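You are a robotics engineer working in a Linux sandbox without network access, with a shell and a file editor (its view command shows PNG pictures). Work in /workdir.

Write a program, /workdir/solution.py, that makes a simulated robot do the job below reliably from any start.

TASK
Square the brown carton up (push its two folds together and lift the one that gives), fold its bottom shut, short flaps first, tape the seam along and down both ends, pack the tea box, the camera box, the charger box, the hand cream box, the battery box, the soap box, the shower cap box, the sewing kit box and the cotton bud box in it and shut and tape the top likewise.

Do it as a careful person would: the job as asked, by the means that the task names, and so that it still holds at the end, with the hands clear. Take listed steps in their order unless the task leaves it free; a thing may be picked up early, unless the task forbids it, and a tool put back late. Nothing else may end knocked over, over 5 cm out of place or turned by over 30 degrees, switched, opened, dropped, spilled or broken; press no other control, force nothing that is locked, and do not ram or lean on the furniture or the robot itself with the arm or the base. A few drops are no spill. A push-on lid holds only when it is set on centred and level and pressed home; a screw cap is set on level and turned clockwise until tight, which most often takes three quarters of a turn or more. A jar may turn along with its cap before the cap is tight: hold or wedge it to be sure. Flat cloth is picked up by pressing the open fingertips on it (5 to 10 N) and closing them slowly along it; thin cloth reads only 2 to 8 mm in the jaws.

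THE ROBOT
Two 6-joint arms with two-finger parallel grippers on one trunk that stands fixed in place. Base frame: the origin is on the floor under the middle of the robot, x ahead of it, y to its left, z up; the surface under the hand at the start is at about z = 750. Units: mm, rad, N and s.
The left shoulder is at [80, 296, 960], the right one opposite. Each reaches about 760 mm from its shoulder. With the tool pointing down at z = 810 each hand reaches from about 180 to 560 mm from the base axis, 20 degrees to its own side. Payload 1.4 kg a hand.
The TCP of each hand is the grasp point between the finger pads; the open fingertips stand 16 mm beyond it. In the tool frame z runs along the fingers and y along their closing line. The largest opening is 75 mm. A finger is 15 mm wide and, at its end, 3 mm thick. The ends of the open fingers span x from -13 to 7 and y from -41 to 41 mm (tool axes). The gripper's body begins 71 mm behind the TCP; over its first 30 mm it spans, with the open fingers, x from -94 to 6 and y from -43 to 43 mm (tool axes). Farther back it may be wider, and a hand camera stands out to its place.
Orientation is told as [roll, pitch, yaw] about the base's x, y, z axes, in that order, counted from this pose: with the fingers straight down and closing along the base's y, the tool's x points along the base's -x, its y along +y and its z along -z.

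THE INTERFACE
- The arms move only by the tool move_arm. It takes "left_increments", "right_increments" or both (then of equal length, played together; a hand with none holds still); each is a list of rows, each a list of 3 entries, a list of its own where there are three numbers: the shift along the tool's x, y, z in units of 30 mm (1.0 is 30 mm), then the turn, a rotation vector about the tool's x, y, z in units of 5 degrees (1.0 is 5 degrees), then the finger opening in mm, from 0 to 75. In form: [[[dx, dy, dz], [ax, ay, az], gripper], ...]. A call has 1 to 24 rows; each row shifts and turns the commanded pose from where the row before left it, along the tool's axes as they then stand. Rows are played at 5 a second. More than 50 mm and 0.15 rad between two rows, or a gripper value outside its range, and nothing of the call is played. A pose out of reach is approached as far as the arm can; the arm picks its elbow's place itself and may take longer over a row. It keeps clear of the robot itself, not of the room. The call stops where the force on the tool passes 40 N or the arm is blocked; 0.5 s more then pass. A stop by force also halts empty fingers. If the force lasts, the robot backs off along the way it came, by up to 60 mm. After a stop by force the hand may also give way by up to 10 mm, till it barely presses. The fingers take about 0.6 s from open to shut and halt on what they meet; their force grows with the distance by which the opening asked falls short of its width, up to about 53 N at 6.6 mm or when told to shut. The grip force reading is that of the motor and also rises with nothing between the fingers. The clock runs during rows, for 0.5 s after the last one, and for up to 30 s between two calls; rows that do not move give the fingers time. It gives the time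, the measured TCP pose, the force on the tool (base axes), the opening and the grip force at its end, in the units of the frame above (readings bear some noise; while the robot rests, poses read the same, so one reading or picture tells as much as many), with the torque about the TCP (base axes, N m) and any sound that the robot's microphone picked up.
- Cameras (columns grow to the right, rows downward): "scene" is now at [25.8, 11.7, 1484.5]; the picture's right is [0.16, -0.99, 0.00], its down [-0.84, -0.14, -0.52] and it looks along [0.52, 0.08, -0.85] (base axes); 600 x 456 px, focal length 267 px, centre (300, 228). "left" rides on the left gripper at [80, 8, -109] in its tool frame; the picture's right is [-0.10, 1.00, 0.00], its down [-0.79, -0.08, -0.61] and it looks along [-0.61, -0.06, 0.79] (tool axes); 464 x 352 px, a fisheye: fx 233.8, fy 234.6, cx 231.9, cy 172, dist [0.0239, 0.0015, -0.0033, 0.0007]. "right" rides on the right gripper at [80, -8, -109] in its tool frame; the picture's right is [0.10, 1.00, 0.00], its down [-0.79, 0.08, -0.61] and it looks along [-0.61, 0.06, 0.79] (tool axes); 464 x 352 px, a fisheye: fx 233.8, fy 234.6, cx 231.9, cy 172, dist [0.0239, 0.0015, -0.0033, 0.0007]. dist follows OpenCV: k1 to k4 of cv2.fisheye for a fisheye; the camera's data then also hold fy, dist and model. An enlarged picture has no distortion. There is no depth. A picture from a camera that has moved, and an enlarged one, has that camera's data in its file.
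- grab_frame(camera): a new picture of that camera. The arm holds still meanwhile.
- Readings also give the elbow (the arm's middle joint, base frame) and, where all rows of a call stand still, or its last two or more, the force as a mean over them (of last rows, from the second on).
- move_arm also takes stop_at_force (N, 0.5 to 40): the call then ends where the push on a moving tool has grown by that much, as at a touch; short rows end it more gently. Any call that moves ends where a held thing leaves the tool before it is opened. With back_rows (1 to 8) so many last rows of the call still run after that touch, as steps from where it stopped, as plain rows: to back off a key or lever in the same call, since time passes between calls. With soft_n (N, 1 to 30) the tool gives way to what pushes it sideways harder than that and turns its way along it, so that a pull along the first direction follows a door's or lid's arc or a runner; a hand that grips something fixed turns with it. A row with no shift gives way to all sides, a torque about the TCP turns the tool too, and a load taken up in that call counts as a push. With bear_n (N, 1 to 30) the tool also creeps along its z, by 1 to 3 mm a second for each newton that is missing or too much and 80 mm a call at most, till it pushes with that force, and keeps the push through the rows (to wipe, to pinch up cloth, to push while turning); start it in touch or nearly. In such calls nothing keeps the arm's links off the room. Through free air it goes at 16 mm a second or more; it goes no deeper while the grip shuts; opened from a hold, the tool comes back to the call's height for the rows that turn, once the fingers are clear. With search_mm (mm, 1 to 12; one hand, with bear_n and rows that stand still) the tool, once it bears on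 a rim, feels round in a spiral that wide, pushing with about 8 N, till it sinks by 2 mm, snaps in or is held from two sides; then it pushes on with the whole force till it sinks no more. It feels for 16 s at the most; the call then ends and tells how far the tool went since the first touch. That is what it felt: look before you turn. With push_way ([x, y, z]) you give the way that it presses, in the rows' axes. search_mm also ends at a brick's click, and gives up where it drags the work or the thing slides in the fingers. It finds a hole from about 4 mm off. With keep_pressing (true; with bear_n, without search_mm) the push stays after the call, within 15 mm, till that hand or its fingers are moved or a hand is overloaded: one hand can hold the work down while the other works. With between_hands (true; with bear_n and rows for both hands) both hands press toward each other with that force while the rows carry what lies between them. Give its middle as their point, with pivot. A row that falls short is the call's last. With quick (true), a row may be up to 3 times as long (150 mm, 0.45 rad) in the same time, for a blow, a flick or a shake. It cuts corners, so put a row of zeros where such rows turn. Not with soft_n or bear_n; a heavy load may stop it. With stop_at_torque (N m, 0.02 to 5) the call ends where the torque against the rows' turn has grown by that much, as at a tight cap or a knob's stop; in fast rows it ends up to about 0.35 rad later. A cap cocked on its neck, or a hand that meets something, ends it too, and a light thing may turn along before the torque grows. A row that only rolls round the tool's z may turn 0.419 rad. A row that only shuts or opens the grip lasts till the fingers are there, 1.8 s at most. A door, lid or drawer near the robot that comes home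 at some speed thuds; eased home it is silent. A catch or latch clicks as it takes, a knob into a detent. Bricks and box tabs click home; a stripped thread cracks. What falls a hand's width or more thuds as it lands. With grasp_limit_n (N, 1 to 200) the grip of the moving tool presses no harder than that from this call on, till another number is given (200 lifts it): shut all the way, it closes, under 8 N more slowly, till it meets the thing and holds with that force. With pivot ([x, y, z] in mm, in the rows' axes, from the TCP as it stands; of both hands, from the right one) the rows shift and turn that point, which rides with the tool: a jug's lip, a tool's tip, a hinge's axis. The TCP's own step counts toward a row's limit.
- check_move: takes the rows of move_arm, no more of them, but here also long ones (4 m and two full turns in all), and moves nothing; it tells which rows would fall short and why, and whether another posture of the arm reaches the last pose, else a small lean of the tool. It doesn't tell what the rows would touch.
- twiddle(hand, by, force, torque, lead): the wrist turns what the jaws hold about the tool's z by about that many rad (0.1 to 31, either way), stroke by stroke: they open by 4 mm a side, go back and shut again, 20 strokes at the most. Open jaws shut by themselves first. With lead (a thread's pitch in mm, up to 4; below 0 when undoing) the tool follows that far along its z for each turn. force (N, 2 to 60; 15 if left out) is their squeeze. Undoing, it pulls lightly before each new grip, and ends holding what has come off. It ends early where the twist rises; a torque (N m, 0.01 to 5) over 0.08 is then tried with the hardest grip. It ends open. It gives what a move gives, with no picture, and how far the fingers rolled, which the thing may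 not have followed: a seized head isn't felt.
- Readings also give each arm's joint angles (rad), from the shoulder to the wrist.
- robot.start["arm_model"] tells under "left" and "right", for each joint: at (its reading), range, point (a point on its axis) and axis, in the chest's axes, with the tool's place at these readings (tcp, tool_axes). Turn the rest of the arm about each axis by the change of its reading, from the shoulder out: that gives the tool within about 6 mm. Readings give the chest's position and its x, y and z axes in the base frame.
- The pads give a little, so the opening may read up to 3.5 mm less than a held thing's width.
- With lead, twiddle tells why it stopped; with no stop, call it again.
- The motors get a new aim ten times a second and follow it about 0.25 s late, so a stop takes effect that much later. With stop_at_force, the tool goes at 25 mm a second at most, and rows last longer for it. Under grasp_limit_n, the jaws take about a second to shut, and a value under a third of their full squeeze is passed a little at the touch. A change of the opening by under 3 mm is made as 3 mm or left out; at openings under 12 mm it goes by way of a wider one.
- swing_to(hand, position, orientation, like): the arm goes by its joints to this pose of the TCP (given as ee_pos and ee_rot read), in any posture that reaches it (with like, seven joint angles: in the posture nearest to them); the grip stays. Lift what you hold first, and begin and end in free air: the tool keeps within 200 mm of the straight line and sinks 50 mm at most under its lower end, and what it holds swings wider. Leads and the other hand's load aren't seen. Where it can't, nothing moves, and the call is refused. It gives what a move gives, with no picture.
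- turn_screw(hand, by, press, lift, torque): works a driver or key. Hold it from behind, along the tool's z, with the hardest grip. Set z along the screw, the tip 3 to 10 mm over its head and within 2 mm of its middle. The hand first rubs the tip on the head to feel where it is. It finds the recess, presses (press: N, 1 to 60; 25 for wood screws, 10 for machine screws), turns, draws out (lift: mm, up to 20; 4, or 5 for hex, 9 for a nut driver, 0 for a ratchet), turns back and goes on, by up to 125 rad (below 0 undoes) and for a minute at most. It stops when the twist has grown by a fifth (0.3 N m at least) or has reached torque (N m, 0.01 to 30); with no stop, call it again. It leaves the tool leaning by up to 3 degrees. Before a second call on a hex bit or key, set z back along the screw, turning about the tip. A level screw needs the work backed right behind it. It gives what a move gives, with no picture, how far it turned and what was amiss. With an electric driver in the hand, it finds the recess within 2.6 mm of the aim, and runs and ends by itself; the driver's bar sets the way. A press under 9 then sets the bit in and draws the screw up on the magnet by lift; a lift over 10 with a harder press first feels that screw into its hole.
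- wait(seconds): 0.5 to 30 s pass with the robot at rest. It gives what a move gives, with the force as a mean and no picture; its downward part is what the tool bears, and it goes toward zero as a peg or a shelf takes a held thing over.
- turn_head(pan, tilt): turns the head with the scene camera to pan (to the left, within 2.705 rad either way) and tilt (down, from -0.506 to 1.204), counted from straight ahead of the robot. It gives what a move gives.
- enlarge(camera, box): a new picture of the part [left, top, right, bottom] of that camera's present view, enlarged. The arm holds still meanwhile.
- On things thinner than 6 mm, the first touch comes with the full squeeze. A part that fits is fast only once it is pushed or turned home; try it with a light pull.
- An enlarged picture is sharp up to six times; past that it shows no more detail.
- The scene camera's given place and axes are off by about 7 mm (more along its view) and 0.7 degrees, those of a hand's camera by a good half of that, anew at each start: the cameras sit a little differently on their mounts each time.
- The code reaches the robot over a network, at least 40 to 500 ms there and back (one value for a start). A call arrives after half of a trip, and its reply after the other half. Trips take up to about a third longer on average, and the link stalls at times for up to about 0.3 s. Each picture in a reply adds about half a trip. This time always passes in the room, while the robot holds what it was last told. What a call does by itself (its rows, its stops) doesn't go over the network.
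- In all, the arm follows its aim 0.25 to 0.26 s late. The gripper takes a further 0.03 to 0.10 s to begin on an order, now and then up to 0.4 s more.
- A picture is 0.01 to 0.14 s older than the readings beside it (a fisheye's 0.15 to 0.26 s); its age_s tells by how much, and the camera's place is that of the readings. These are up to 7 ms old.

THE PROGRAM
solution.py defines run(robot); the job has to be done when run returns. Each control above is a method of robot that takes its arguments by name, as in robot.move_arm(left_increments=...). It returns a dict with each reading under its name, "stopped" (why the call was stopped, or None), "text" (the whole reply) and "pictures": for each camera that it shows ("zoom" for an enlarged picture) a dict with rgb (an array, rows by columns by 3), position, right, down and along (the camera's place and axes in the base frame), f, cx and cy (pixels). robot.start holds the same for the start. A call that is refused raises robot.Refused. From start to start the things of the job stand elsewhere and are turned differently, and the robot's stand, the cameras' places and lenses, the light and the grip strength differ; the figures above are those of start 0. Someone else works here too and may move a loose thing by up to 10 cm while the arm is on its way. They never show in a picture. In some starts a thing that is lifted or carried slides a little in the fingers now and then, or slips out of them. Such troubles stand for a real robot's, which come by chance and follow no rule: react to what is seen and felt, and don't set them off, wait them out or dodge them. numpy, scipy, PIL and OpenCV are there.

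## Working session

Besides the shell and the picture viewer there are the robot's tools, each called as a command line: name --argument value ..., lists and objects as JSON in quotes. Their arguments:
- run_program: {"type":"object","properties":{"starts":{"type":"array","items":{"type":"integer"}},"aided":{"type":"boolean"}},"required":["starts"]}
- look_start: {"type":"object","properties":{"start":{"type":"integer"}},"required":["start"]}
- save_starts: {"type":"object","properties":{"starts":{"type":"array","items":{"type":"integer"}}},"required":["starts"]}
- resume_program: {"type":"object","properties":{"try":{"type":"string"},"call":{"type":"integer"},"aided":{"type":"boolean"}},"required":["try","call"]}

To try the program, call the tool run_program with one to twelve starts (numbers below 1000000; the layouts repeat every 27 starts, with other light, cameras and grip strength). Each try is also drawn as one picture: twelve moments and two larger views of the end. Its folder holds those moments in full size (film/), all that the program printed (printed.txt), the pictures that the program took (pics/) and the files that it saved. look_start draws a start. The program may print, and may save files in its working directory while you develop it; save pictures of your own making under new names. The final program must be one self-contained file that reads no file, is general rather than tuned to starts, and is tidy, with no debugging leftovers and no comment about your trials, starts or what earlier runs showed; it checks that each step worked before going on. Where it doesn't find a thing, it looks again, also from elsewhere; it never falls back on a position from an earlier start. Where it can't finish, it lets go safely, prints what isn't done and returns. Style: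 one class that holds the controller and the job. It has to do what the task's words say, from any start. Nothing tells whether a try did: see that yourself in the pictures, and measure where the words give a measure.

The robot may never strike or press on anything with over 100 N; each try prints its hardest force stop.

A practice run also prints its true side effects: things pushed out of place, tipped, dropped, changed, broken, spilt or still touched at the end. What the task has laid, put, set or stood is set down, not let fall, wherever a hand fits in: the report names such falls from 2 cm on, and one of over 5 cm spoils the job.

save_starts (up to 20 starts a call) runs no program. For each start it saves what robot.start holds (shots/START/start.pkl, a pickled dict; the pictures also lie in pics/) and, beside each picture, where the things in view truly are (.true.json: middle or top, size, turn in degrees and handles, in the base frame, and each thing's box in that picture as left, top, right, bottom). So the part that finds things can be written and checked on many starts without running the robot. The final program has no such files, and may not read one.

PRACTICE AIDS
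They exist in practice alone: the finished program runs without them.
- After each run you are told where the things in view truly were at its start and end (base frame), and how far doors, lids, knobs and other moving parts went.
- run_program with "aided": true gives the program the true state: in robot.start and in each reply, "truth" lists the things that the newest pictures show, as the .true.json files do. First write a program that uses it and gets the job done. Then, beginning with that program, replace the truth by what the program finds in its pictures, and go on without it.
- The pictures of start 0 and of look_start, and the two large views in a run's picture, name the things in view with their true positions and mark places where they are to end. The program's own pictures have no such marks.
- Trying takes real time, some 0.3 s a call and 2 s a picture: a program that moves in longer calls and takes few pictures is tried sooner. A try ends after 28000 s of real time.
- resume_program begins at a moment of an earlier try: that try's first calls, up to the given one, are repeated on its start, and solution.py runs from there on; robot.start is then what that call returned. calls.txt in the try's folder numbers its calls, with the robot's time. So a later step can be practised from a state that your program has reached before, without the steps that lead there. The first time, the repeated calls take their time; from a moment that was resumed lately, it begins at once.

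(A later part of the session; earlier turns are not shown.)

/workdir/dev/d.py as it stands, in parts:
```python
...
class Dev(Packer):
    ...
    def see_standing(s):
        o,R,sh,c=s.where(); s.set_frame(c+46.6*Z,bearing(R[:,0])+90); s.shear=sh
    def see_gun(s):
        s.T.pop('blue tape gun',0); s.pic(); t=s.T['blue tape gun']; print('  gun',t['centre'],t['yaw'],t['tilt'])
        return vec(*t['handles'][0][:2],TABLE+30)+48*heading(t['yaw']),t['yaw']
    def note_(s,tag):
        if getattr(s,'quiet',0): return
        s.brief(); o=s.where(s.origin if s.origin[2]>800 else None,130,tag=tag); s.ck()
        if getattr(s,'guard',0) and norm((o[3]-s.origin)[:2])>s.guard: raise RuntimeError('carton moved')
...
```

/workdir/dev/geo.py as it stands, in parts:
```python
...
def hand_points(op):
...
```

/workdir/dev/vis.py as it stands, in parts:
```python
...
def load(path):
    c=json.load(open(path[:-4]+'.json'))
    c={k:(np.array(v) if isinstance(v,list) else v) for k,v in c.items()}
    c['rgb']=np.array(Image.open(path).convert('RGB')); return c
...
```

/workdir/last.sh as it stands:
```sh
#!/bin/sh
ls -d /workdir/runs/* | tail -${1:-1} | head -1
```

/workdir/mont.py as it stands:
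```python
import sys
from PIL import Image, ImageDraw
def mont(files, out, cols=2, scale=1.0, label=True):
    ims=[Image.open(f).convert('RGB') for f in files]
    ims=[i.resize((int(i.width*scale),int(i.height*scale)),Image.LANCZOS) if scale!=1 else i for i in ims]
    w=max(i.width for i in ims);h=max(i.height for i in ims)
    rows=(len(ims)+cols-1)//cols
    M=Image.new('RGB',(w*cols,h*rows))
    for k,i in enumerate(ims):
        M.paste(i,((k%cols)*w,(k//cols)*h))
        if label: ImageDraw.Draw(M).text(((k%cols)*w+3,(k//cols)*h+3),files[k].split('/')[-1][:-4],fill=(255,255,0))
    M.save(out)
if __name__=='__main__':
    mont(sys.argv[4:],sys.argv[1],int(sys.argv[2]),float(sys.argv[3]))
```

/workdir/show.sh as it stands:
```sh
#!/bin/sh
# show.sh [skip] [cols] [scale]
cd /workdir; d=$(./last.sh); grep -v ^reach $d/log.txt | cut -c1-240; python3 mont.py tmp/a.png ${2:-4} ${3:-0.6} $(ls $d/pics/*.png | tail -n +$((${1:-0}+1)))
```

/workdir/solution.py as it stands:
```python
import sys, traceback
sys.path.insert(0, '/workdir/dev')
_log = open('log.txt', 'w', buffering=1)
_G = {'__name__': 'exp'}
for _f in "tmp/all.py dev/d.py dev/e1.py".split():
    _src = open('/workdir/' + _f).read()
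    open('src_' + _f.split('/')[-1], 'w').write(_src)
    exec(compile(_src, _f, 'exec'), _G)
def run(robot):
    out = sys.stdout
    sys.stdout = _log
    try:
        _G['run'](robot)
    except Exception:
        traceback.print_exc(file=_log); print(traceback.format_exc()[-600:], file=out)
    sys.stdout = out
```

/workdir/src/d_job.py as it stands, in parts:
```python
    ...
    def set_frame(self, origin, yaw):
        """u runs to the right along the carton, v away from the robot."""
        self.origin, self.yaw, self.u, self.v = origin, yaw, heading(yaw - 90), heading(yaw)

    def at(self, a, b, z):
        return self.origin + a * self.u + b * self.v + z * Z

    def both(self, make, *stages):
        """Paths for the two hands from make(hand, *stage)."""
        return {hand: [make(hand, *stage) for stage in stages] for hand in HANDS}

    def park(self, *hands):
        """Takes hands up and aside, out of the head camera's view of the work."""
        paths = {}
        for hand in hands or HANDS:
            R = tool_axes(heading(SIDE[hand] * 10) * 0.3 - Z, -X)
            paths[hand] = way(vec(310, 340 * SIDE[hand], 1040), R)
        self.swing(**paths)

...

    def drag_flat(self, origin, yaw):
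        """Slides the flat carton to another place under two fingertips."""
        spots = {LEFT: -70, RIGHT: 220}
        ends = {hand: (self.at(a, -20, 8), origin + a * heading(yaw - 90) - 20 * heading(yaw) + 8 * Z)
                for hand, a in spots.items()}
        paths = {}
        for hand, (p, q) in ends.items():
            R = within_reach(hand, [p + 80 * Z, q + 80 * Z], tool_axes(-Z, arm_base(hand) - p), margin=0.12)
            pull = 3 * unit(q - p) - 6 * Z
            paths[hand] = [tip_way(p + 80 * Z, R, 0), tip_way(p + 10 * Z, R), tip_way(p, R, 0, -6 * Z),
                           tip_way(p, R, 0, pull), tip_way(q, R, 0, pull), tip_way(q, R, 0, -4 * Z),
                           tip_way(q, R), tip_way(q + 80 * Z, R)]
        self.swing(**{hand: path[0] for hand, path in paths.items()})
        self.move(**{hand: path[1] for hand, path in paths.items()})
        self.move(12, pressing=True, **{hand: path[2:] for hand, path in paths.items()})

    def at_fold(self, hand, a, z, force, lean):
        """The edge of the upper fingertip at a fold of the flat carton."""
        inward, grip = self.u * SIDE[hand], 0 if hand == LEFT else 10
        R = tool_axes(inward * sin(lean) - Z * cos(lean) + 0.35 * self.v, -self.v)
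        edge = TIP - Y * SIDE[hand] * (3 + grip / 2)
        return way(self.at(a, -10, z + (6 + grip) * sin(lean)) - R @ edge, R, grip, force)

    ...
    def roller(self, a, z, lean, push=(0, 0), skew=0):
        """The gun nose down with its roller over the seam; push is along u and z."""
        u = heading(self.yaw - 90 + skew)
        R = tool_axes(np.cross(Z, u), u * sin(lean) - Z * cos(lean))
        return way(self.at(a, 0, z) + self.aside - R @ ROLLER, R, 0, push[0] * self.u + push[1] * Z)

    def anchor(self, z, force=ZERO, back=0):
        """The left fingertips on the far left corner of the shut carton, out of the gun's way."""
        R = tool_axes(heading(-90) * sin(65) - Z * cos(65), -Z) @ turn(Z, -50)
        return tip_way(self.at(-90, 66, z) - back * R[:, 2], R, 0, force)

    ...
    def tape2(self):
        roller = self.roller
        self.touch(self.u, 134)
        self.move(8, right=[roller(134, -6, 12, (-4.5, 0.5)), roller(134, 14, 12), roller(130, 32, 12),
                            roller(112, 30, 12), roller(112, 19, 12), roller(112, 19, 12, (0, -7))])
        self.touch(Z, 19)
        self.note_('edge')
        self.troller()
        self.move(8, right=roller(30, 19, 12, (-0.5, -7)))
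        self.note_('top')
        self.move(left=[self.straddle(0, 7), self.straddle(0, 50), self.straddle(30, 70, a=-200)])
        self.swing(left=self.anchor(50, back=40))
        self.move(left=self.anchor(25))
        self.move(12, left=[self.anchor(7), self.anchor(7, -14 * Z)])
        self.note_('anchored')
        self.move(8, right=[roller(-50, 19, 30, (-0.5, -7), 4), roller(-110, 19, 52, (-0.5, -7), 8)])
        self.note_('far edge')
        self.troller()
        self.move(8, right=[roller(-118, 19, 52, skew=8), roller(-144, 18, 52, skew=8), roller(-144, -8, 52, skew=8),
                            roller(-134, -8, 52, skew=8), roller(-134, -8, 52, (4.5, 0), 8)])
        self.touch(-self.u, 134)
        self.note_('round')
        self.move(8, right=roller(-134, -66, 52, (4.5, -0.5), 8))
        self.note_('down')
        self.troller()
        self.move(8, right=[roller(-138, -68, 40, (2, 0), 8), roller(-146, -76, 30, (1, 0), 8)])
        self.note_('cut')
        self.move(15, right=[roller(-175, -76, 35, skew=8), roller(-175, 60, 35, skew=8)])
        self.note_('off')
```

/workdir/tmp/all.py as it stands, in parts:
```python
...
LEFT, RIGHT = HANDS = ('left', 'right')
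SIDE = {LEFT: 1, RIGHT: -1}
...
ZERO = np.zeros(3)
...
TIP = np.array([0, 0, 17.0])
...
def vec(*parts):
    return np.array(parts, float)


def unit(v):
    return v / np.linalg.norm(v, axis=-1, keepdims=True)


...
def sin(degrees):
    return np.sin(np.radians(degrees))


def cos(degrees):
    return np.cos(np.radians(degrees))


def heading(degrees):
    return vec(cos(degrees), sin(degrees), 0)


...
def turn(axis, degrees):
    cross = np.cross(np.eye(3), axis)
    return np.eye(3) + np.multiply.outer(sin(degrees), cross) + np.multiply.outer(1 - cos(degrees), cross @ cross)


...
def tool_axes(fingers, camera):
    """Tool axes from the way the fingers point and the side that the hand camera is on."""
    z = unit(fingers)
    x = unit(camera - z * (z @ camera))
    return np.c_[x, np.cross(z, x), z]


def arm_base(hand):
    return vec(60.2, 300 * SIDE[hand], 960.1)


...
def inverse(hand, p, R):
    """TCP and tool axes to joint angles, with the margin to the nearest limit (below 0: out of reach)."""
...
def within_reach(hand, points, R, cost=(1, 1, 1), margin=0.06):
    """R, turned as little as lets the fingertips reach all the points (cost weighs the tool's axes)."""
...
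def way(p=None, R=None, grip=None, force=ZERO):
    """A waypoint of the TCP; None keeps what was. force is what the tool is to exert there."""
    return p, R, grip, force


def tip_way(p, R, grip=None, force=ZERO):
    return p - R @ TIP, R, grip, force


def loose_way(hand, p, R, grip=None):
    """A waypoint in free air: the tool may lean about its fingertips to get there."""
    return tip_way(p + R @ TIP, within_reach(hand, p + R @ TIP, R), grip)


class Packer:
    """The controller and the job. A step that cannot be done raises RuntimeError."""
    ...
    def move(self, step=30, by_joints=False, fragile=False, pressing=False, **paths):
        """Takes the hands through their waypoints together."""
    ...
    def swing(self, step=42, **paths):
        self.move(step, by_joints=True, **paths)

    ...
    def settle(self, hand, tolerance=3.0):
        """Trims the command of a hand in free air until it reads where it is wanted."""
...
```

```bash
cd /workdir; python3 - <<'E'
s=open('src/d_job.py').read()
a=s.index("    def drag_flat(self"); b=s.index("    def at_fold(")
s=s[:a]+'''    def drag(self, spots, origin, yaw):
        """Slides the carton to another place under two fingertips, the left and the right one's at spots."""
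        paths = {}
        for hand, (a, b, z) in zip(HANDS, spots):
            track = [self.origin + share * (origin - self.origin) + z * Z
                     + turn(Z, self.yaw + share * (yaw - self.yaw)) @ vec(b, -a, 0) for share in (0, 0.33, 0.67, 1)]
            p, q = track[0], track[-1]
            R = within_reach(hand, [p + 60 * Z, q + 60 * Z], tool_axes(-Z, arm_base(hand) - p), (3, 1, 2), 0.12)
            pull = 3 * unit(q - p) - 6 * Z
            paths[hand] = [tip_way(p + 60 * Z, R, 0), tip_way(p + 10 * Z, R), tip_way(p, R, 0, -6 * Z),
                           *[tip_way(point, R, 0, pull) for point in track], tip_way(q, R, 0, -4 * Z),
                           tip_way(q, R), tip_way(q + 60 * Z, R)]
        self.swing(**{hand: path[0] for hand, path in paths.items()})
        self.move(**{hand: path[1] for hand, path in paths.items()})
        self.move(12, pressing=True, **{hand: path[2:] for hand, path in paths.items()})

'''+s[b:]
a=s.index("        self.move(8, right=[roller(-138, -68, 40")
s=s[:a]+'''        self.move(8, right=[roller(-134, -66, 52, skew=8), roller(-155, -60, 52, skew=8)])
        self.move(left=[self.anchor(7), self.anchor(40, back=30)])
        self.park(LEFT)
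        self.move(right=roller(-165, 70, 40, skew=8))

    def put_gun(self, grip, yaw):
        R = tool_axes(-Z, heading(yaw))
        self.swing(right=[self.roller(240, 80, 12), loose_way(RIGHT, grip + 200 * Z, R)])
        self.move(right=way(grip + 50 * Z, R))
        self.move(10, right=way(grip + 5 * Z))
        self.load[RIGHT], self.contact[RIGHT] = (0.0, ZERO), TIP
        self.move(10, right=[way(grip), way(), way(grip=60), way(grip + 50 * Z)])
        self.move(right=loose_way(RIGHT, grip + 130 * Z, R))

    def axle(self, hand, b, z, gap=0, squeeze=0):
        """A fingertip on an end wall."""
        inward = self.u * SIDE[hand]
        R = tool_axes(inward * sin(68) - Z * cos(68), -Z)
        return tip_way(self.at(0, b, z) - (124 + gap) * inward, R, 0, squeeze * inward - min(squeeze, 0.6) * -Z)
'''
s=s.replace("R = tool_axes(heading(-90) * sin(65) - Z * cos(65), -Z) @ turn(Z, -50)\n        return tip_way(self.at(-90, 66, z)","R = tool_axes(heading(-90) * sin(60) - Z * cos(60), -Z) @ turn(Z, -50)\n        return tip_way(self.at(-78, 64, z)").replace("self.anchor(7, -14 * Z)","self.anchor(7, -17 * Z)")
open('src/d_job.py','w').write(s)
E
cat > dev/e1.py <<'E'
def run(robot):
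    s=Dev(robot,resume=(79,148)); self=s
    s.park(LEFT); s.put_gun(vec(434,-575,780),31); s.park(RIGHT); s.see_gun(); s.see_standing(); s.ck()
    to=vec(420,-40,s.origin[2])
    s.drag([(-80,20,7),(80,20,7)],to,0); s.set_frame(to,0); s.park(); s.see_standing(); s.ck()
    s.swing(**s.both(s.axle,(-25,0,90))); s.move(**s.both(s.axle,(-25,-80,25))); s.settle(LEFT); s.settle(RIGHT)
    s.move(8,**s.both(s.axle,(-25,-80,0),(-25,-80,0,8))); s.note_('squeezed')
    for z in(-65,-50,-35,-20):
        s.move(8,**s.both(s.axle,(-25,z,0,8))); s.note_(z)
E
python3 dry.py
```

```text
  lean drag 5 left [ -0. -30.  -0.]
  lean drag 5 right [  0. -24.   0.]Traceback (most recent call last):
  File "/workdir/dry.py", line 31, in <module>
    G['run'](R()); print('dry ok')
    ~~~~~~~~^^^^^
  File "dev/e1.py", line 6, in run
    s.swing(**s.both(s.axle,(-25,0,90))); s.move(**s.both(s.axle,(-25,-80,25))); s.settle(LEFT); s.settle(RIGHT)
    ~~~~~~~^^^^^^^^^^^^^^^^^^^^^^^^^^^^^
  File "tmp/all.py", line 212, in swing
    self.move(step, by_joints=True, **paths)
    ~~~~~~~~~^^^^^^^^^^^^^^^^^^^^^^^^^^^^^^^
  File "tmp/all.py", line 201, in move
    p, R = forward(hand, self.leg(hand, a, b, 16, by_joints))
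                         ~~~~~~~~^^^^^^^^^^^^^^^^^^^^^^^^^^^
  File "tmp/all.py", line 224, in leg
    raise RuntimeError(f'the {hand} hand cannot reach {np.round(b[0])}')
RuntimeError: the right hand cannot reach [ 395. -270.  939.]
```

resume_program --try "runs/079_start1" --call 148 --aided true

```text
start 1: the program ran to its end; ended at 281 s after 17 calls; force stops 0; side effects: none; picture: runs/080_start1/film.png
truly, at the start (base frame, mm): brown carton middle [470.0, -60.0, 752.0], turned -90.0 degrees; tea box middle [409.0, 318.0, 773.0], turned -147.0 degrees; brown carton inside top [425.0, -60.0, 838.0], turned -90.0 degrees; camera box middle [517.0, 304.0, 772.0], turned 94.0 degrees; charger box middle [616.0, 211.0, 767.0], turned -134.0 degrees; hand cream box middle [540.0, 130.0, 768.0], turned -87.0 degrees; battery box middle [711.0, -104.0, 764.0], turned -3.0 degrees; soap box middle [449.0, 214.0, 762.0], turned 11.0 degrees; shower cap box middle [713.0, 95.0, 762.0], turned -14.0 degrees; sewing kit box middle [340.0, 221.0, 760.0], turned 140.0 degrees; cotton bud box middle [660.0, -239.0, 761.0], turned 65.0 degrees; blue tape gun middle [488.0, -461.0, 779.0], turned 2.0 degrees; brown carton back bottom flap middle [376.0, -230.0, 762.0], turned to 0.0 degrees (shut 90.0, open 0.0); brown carton left bottom flap middle [380.0, -25.0, 759.0], turned to 0.0 degrees (shut 90.0, open 0.0); brown carton left wall middle [470.0, -25.0, 759.0], turned to 2.0 degrees (shut 90.0, open 0.0); brown carton front bottom flap middle [376.0, -60.0, 752.0], turned to 0.0 degrees (shut 90.0, open 0.0)
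truly, at the end (base frame, mm): brown carton middle [333.0, -64.0, 886.0], turned -85.0 degrees; tea box middle [409.0, 318.0, 773.0], turned -147.0 degrees; brown carton inside top [420.0, -57.0, 931.0], turned -85.0 degrees; camera box middle [517.0, 304.0, 772.0], turned 94.0 degrees; charger box middle [616.0, 211.0, 767.0], turned -134.0 degrees; hand cream box middle [542.0, 161.0, 768.0], turned -91.0 degrees; battery box middle [711.0, -104.0, 764.0], turned -3.0 degrees; soap box middle [449.0, 214.0, 762.0], turned 11.0 degrees; shower cap box middle [713.0, 95.0, 762.0], turned -14.0 degrees; sewing kit box middle [340.0, 221.0, 760.0], turned 140.0 degrees; cotton bud box middle [660.0, -239.0, 761.0], turned 65.0 degrees; brown carton right wall middle [431.0, -181.0, 886.0], turned to 88.1 degrees (shut 90.0, open 0.0); brown carton right bottom flap middle [428.0, -137.0, 933.0], turned to 90.0 degrees (shut 90.0, open 0.0); brown carton front bottom flap middle [376.0, -60.0, 937.0], turned to 90.2 degrees (shut 90.0, open 0.0); brown carton right top flap middle [431.0, -181.0, 797.0], turned to -0.0 degrees (shut 90.0, open 0.0); brown carton left wall middle [410.0, 62.0, 886.0], turned to 88.1 degrees (shut 90.0, open 0.0)
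truly, parts that move: brown carton back bottom flap turns from 90 (shut) to 0 (open) degrees: 0 at the start, 0 to 90.3 on the way, 90.3 at the end; brown carton left bottom flap turns from 90 (shut) to 0 (open) degrees: 0 at the start, 0 to 90 on the way, 90 at the end; brown carton left wall turns from 90 (shut) to 0 (open) degrees: 2 at the start, 2 to 88.1 on the way, 88.1 at the end; brown carton front bottom flap turns from 90 (shut) to 0 (open) degrees: 0 at the start, 0 to 90.2 on the way, 90.2 at the end; brown carton back wall turns from 90 (shut) to 0 (open) degrees: 91.9 at the start, 91.9 to 91.9 on the way, 91.9 at the end; brown carton left top flap turns from 90 (shut) to 0 (open) degrees: 0 at the start, 0 to 0 on the way, 0 at the end; brown carton right bottom flap turns from 90 (shut) to 0 (open) degrees: 90 at the start, 90 to 90 on the way, 90 at the end; brown carton front top flap turns from 90 (shut) to 0 (open) degrees: 1 at the start, 0.6 to 1 on the way, 0.6 at the end
Traceback (most recent call last):
  File "solution.py", line 13, in run
    _G['run'](robot)
    ~~~~~~~~~^^^^^^^
  File "dev/e1.py", line 6, in run
  File "tmp/all.py", line 212, in swing
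  File "tmp/all.py", line 201, in move
  File "tmp/all.py", line 224, in leg
RuntimeError: the right hand cannot reach [ 414. -290.  939.]
```

```bash
cd /workdir; ./show.sh 1 4 0.6
```

```text
  gun [474.0, -539.0, 779.0] 30.0 0
   carton mid=[ 498.6 -109.8  886.2] yaw=39 phi=90 roll=0 shear=88 n=7 {'Bb': 90, 'fb': 90, 'lb': 90} []
--ck 159  t 268.9
   carton mid=[419.4 -59.4 886.1] yaw=5 phi=90 roll=0 shear=88 n=7 {'Bb': 90, 'fb': 90, 'lb': 90, 'rb': 90} []
--ck 165  t 281.3
Traceback (most recent call last):
  File "solution.py", line 13, in run
    _G['run'](robot)
    ~~~~~~~~~^^^^^^^
  File "dev/e1.py", line 6, in run
  File "tmp/all.py", line 212, in swing
  File "tmp/all.py", line 201, in move
  File "tmp/all.py", line 224, in leg
RuntimeError: the right hand cannot reach [ 414. -290.  939.]
```

View /workdir/tmp/a.png

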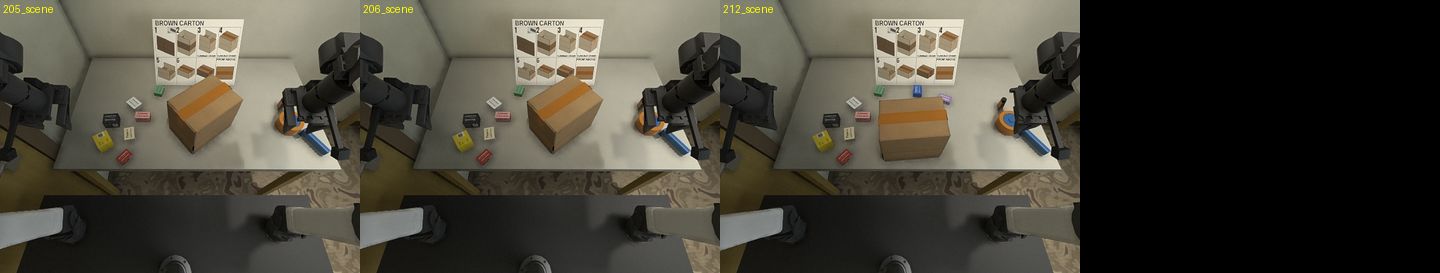

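```bash
cd /workdir; cat > tmp/g3.py <<'E'
import sys; sys.path.insert(0,'/workdir/dev')
exec(open('/workdir/tmp/all.py').read())
from geo import *
np.set_printoptions(precision=0,suppress=True,linewidth=200)
H=np.concatenate([v for k,v in hand_points(0).items() if k!='tip'])
for x,y,yaw in((420,-40,0),(420,-100,15),(430,-110,28)):
  print(x,y,yaw)
  s=Packer.__new__(Packer); s.set_frame(vec(x,y,932.6),yaw)
  for h in HANDS:
    n=s.u*SIDE[h]; res=[]
    for off in(15,25,32,40,50):
      best=[]
      for around in range(-30,121,15):   # 0: from above, 90: from the robot
        w=Z*cos(around)-s.v*sin(around); d=n*cos(off)-w*sin(off)
        for roll in range(-180,180,30):
          R=tool_axes(d,-w)@turn(Z,roll)
          P=np.array([s.at(0,b,z)-n*g for b in(-30,60) for z in(-85,-20) for g in(124,150)])
          m=inverse(h,P-R@TIP,np.broadcast_to(R,(8,3,3)))[1].min()
          Q=(H-TIP)@R.T; cl=(-(Q@n))[H[:,2]<-30].min(); low=Q[:,2].min()+98
          if cl>6 and low>12: best.append((round(float(m),2),around,roll,round(cl),round(low)))
      best.sort(reverse=True); print('  ',h,off,best[:2],'| inplane',[b for b in best if b[2] in(0,-180)][:2])
E
python3 tmp/g3.py
```

```text
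420 -40 0
   left 15 [(0.28, 45, 0, 32, 30), (0.27, 45, -30, 33, 13)] | inplane [(0.28, 45, 0, 32, 30), (0.26, 30, 0, 32, 24)]
   left 25 [(0.47, 45, -60, 27, 29), (0.47, 30, 0, 20, 46)] | inplane [(0.47, 30, 0, 20, 46), (0.44, 15, 0, 20, 47)]
   left 32 [(0.59, 30, -60, 14, 58), (0.58, 15, 0, 7, 65)] | inplane [(0.58, 15, 0, 7, 65), (0.54, 0, 0, 7, 70)]
   left 40 [(0.71, 30, -90, 25, 94), (0.71, 30, -120, 25, 100)] | inplane [(0.32, 45, -180, 21, 47), (0.29, 30, -180, 21, 51)]
   left 50 [(0.85, 15, -120, 14, 103), (0.82, 15, -90, 12, 104)] | inplane []
   right 15 [(0.22, 15, 150, 44, 20), (0.22, 15, 60, 38, 38)] | inplane [(0.1, 60, -180, 46, 20), (0.09, 0, -180, 46, 19)]
   right 25 [(0.39, 15, 150, 38, 37), (0.39, 15, 120, 36, 68)] | inplane [(0.39, 15, -180, 42, 31), (0.34, 30, -180, 42, 26)]
   right 32 [(0.51, 15, 60, 14, 77), (0.5, 15, 150, 34, 50)] | inplane [(0.5, 15, -180, 38, 43), (0.45, 30, -180, 38, 37)]
   right 40 [(0.64, 15, 150, 23, 66), (0.64, 15, 120, 25, 94)] | inplane [(0.61, 15, -180, 21, 59), (0.58, 30, -180, 21, 51)]
   right 50 [(0.71, 30, 120, 14, 102), (0.71, 30, 90, 12, 102)] | inplane []
420 -100 15
   left 15 [(0.47, 0, -60, 38, 57), (0.46, 0, -30, 33, 28)] | inplane [(0.43, -15, 0, 32, 22), (0.39, 0, 0, 32, 26)]
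   left 25 [(0.59, 0, -60, 27, 81), (0.57, 0, -90, 36, 89)] | inplane [(0.52, -15, 0, 20, 47), (0.49, 0, 0, 20, 51)]
   left 32 [(0.68, 0, -60, 14, 97), (0.66, 0, -90, 31, 99)] | inplane [(0.61, -15, 0, 7, 65), (0.59, 0, 0, 7, 70)]
   left 40 [(0.75, 0, -90, 25, 103), (0.67, -15, -90, 25, 85)] | inplane [(-0.09, 45, -180, 21, 47), (-0.13, 60, -180, 21, 46)]
   left 50 [(0.88, 0, -90, 12, 106), (0.71, 15, -90, 12, 104)] | inplane []
   right 15 [(-0.53, 45, -60, 38, 44), (-0.56, 45, -30, 33, 68)] | inplane [(-0.64, 60, 0, 32, 41), (-0.73, 75, 0, 32, 54)]
   right 25 [(0.05, 45, -90, 36, 23), (-0.01, 45, -120, 36, 20)] | inplane [(-0.14, 60, -180, 42, 32), (-0.24, 45, -180, 42, 26)]
   right 32 [(0.34, 45, -120, 31, 29), (0.3, 45, -150, 34, 26)] | inplane [(0.26, 45, -180, 38, 36), (0.23, 60, -180, 38, 38)]
   right 40 [(0.44, 45, 150, 23, 81), (0.44, 45, 120, 25, 92)] | inplane [(0.44, 45, -180, 21, 47), (0.3, 30, -180, 21, 51)]
   right 50 [(0.57, 45, 90, 12, 76), (0.56, 45, 120, 14, 99)] | inplane []
430 -110 28
   left 15 [(0.26, -15, 0, 32, 22), (0.24, -15, -30, 33, 39)] | inplane [(0.26, -15, 0, 32, 22), (0.23, 0, 0, 32, 26)]
   left 25 [(0.52, -30, -30, 19, 75), (0.52, -30, -60, 27, 80)] | inplane [(0.49, -30, 0, 20, 46), (0.43, -15, 0, 20, 47)]
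   left 32 [(0.61, -30, 0, 7, 62), (0.58, -30, -60, 14, 86)] | inplane [(0.61, -30, 0, 7, 62), (0.55, -15, 0, 7, 65)]
   left 40 [(0.64, -15, -90, 25, 85), (0.6, -30, -90, 25, 60)] | inplane [(-0.1, 60, -180, 21, 46), (-0.33, 45, -180, 21, 47)]
   left 50 [(0.8, -15, -90, 12, 98), (0.72, 0, -90, 12, 106)] | inplane []
   right 15 [(-0.95, 30, -90, 42, 29), (-0.98, 15, -120, 42, 19)] | inplane [(-1.06, 45, 0, 32, 30), (-1.09, 15, 0, 32, 22)]
   right 25 [(-0.67, 45, -120, 36, 20), (-0.68, 30, -120, 36, 25)] | inplane [(-0.82, 45, -180, 42, 26), (-0.84, 60, 0, 20, 54)]
   right 32 [(-0.18, 60, -60, 14, 30), (-0.25, 45, -60, 14, 56)] | inplane [(-0.48, 60, -180, 38, 38), (-0.52, 45, -180, 38, 36)]
   right 40 [(0.16, 60, -90, 25, 20), (0.15, 60, -120, 25, 25)] | inplane [(0.04, 60, -180, 21, 46), (-0.12, 75, -180, 21, 49)]
   right 50 [(0.36, 60, 120, 14, 63), (0.36, 60, 90, 12, 43)] | inplane []
```

```bash
cd /workdir; python3 - <<'E'
s=open('src/d_job.py').read()
a=s.index("    def axle(self")
s=s[:a]+'''    def axle(self, hand, b, z, gap=0, squeeze=0):
        """A fingertip on an end wall."""
        inward, back, slant = self.u * SIDE[hand], Z * cos(25) - self.v * sin(25), 24 if hand == LEFT else 30
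        R = tool_axes(inward * cos(slant) - back * sin(slant), -SIDE[hand] * back)
        return tip_way(self.at(0, b, z) - (125 + gap) * inward, R, 0, squeeze * inward + min(squeeze, 0.5) * Z)
'''
open('src/d_job.py','w').write(s)
E
cat > dev/e1.py <<'E'
def run(robot):
    s=Dev(robot,resume=(80,165)); self=s
    s.swing(**s.both(s.axle,(-25,40,70))); s.move(**s.both(s.axle,(-25,-80,25))); s.settle(LEFT); s.settle(RIGHT)
    s.move(8,**s.both(s.axle,(-25,-80,0),(-25,-80,0,8))); s.note_('squeezed')
    for z in(-65,-50,-35,-20):
        s.move(8,**s.both(s.axle,(-25,z,0,8))); s.note_(z)
E
python3 dry.py
```

```text
dry ok
```

resume_program --try "runs/080_start1" --call 165 --aided true

```text
start 1: the program ran to its end; ended at 297 s after 16 calls; force stops 0; side effects: post carton right is still touched; post carton left is still touched; picture: runs/081_start1/film.png
truly, at the start (base frame, mm): brown carton middle [470.0, -60.0, 752.0], turned -90.0 degrees; tea box middle [409.0, 318.0, 773.0], turned -147.0 degrees; brown carton inside top [425.0, -60.0, 838.0], turned -90.0 degrees; camera box middle [517.0, 304.0, 772.0], turned 94.0 degrees; charger box middle [616.0, 211.0, 767.0], turned -134.0 degrees; hand cream box middle [540.0, 130.0, 768.0], turned -87.0 degrees; battery box middle [711.0, -104.0, 764.0], turned -3.0 degrees; soap box middle [449.0, 214.0, 762.0], turned 11.0 degrees; shower cap box middle [713.0, 95.0, 762.0], turned -14.0 degrees; sewing kit box middle [340.0, 221.0, 760.0], turned 140.0 degrees; cotton bud box middle [660.0, -239.0, 761.0], turned 65.0 degrees; blue tape gun middle [488.0, -461.0, 779.0], turned 2.0 degrees; brown carton back bottom flap middle [376.0, -230.0, 762.0], turned to 0.0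 degrees (shut 90.0, open 0.0); brown carton left bottom flap middle [380.0, -25.0, 759.0], turned to 0.0 degrees (shut 90.0, open 0.0); brown carton left wall middle [470.0, -25.0, 759.0], turned to 2.0 degrees (shut 90.0, open 0.0); brown carton front bottom flap middle [376.0, -60.0, 752.0], turned to 0.0 degrees (shut 90.0, open 0.0)
truly, at the end (base frame, mm): brown carton middle [331.0, -66.0, 896.0], turned -83.0 degrees; tea box middle [409.0, 318.0, 773.0], turned -147.0 degrees; brown carton inside top [417.0, -58.0, 940.0], turned -83.0 degrees; camera box middle [517.0, 304.0, 772.0], turned 94.0 degrees; charger box middle [616.0, 211.0, 767.0], turned -134.0 degrees; hand cream box middle [542.0, 161.0, 768.0], turned -91.0 degrees; battery box middle [711.0, -104.0, 764.0], turned -3.0 degrees; soap box middle [449.0, 214.0, 762.0], turned 11.0 degrees; shower cap box middle [713.0, 95.0, 762.0], turned -14.0 degrees; sewing kit box middle [340.0, 221.0, 760.0], turned 140.0 degrees; cotton bud box middle [660.0, -239.0, 761.0], turned 65.0 degrees; brown carton right wall middle [433.0, -178.0, 886.0], turned to 88.1 degrees (shut 90.0, open 0.0); brown carton left wall middle [402.0, 63.0, 905.0], turned to 88.1 degrees (shut 90.0, open 0.0); brown carton left bottom flap middle [406.0, 16.0, 949.0], turned to 90.0 degrees (shut 90.0, open 0.0); brown carton right bottom flap middle [429.0, -139.0, 936.0], turned to 90.0 degrees (shut 90.0, open 0.0); brown carton right top flap middle [432.0, -171.0, 796.0], turned to -0.0 degrees (shut 90.0, open 0.0)
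truly, parts that move: brown carton back bottom flap turns from 90 (shut) to 0 (open) degrees: 0 at the start, 0 to 90.3 on the way, 90.3 at the end; brown carton left bottom flap turns from 90 (shut) to 0 (open) degrees: 0 at the start, 0 to 90 on the way, 90 at the end; brown carton left wall turns from 90 (shut) to 0 (open) degrees: 2 at the start, 2 to 88.1 on the way, 88.1 at the end; brown carton front bottom flap turns from 90 (shut) to 0 (open) degrees: 0 at the start, 0 to 90.2 on the way, 90.2 at the end; brown carton left top flap turns from 90 (shut) to 0 (open) degrees: 0 at the start, 0 to 0 on the way, 0 at the end; brown carton back wall turns from 90 (shut) to 0 (open) degrees: 91.9 at the start, 91.9 to 91.9 on the way, 91.9 at the end; brown carton front top flap turns from 90 (shut) to 0 (open) degrees: 1 at the start, 0.6 to 1 on the way, 0.6 at the end; brown carton back top flap turns from 90 (shut) to 0 (open) degrees: 0.4 at the start, 0.4 to 1.8 on the way, 1.8 at the end
```

```bash
cd /workdir; ./show.sh 0 5 0.5
```

```text
l tip=[-121.  -13.  -64.] err=[ 4. 12. 16.] op=0.0 r tip=[125. -24. -81.] err=[ 0.  1. -1.] op=0.0 
  squeezed carton mid=[416.1 -62.6 896.2] yaw=7 phi=90 roll=-5 shear=88 n=7 {'lb': 90, 'rb': 90} []
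--ck 173  t 291.7
l tip=[-121.  -13.  -42.] err=[ 4. 12. 23.] op=0.0 r tip=[126. -24. -65.] err=[ 1.  1. -0.] op=0.0 
  -65 carton mid=[416.1 -61.2 895.3] yaw=7 phi=90 roll=-5 shear=88 n=7 {'lb': 90, 'rb': 90} []
--ck 175  t 292.9
l tip=[-120.  -14.  -27.] err=[ 5. 11. 23.] op=0.0 r tip=[126. -22. -49.] err=[1. 3. 1.] op=0.0 
  -50 carton mid=[415.9 -60.3 894.4] yaw=7 phi=90 roll=-4 shear=88 n=7 {'lb': 90, 'rb': 90} []
--ck 177  t 294.1
l tip=[-121.  -14.  -12.] err=[ 4. 11. 23.] op=0.0 r tip=[126. -22. -34.] err=[1. 3. 1.] op=0.0 
  -35 carton mid=[415.8 -59.1 893.8] yaw=7 phi=90 roll=-4 shear=88 n=7 {'lb': 90, 'rb': 90} []
--ck 179  t 295.3
l tip=[-121.  -14.    4.] err=[ 4. 11. 24.] op=0.0 r tip=[126. -23. -19.] err=[1. 2. 1.] op=0.0 
  -20 carton mid=[416.3 -57.6 895.5] yaw=7 phi=90 roll=-5 shear=88 n=7 {'lb': 90, 'rb': 90} []
--ck 181  t 296.5
```

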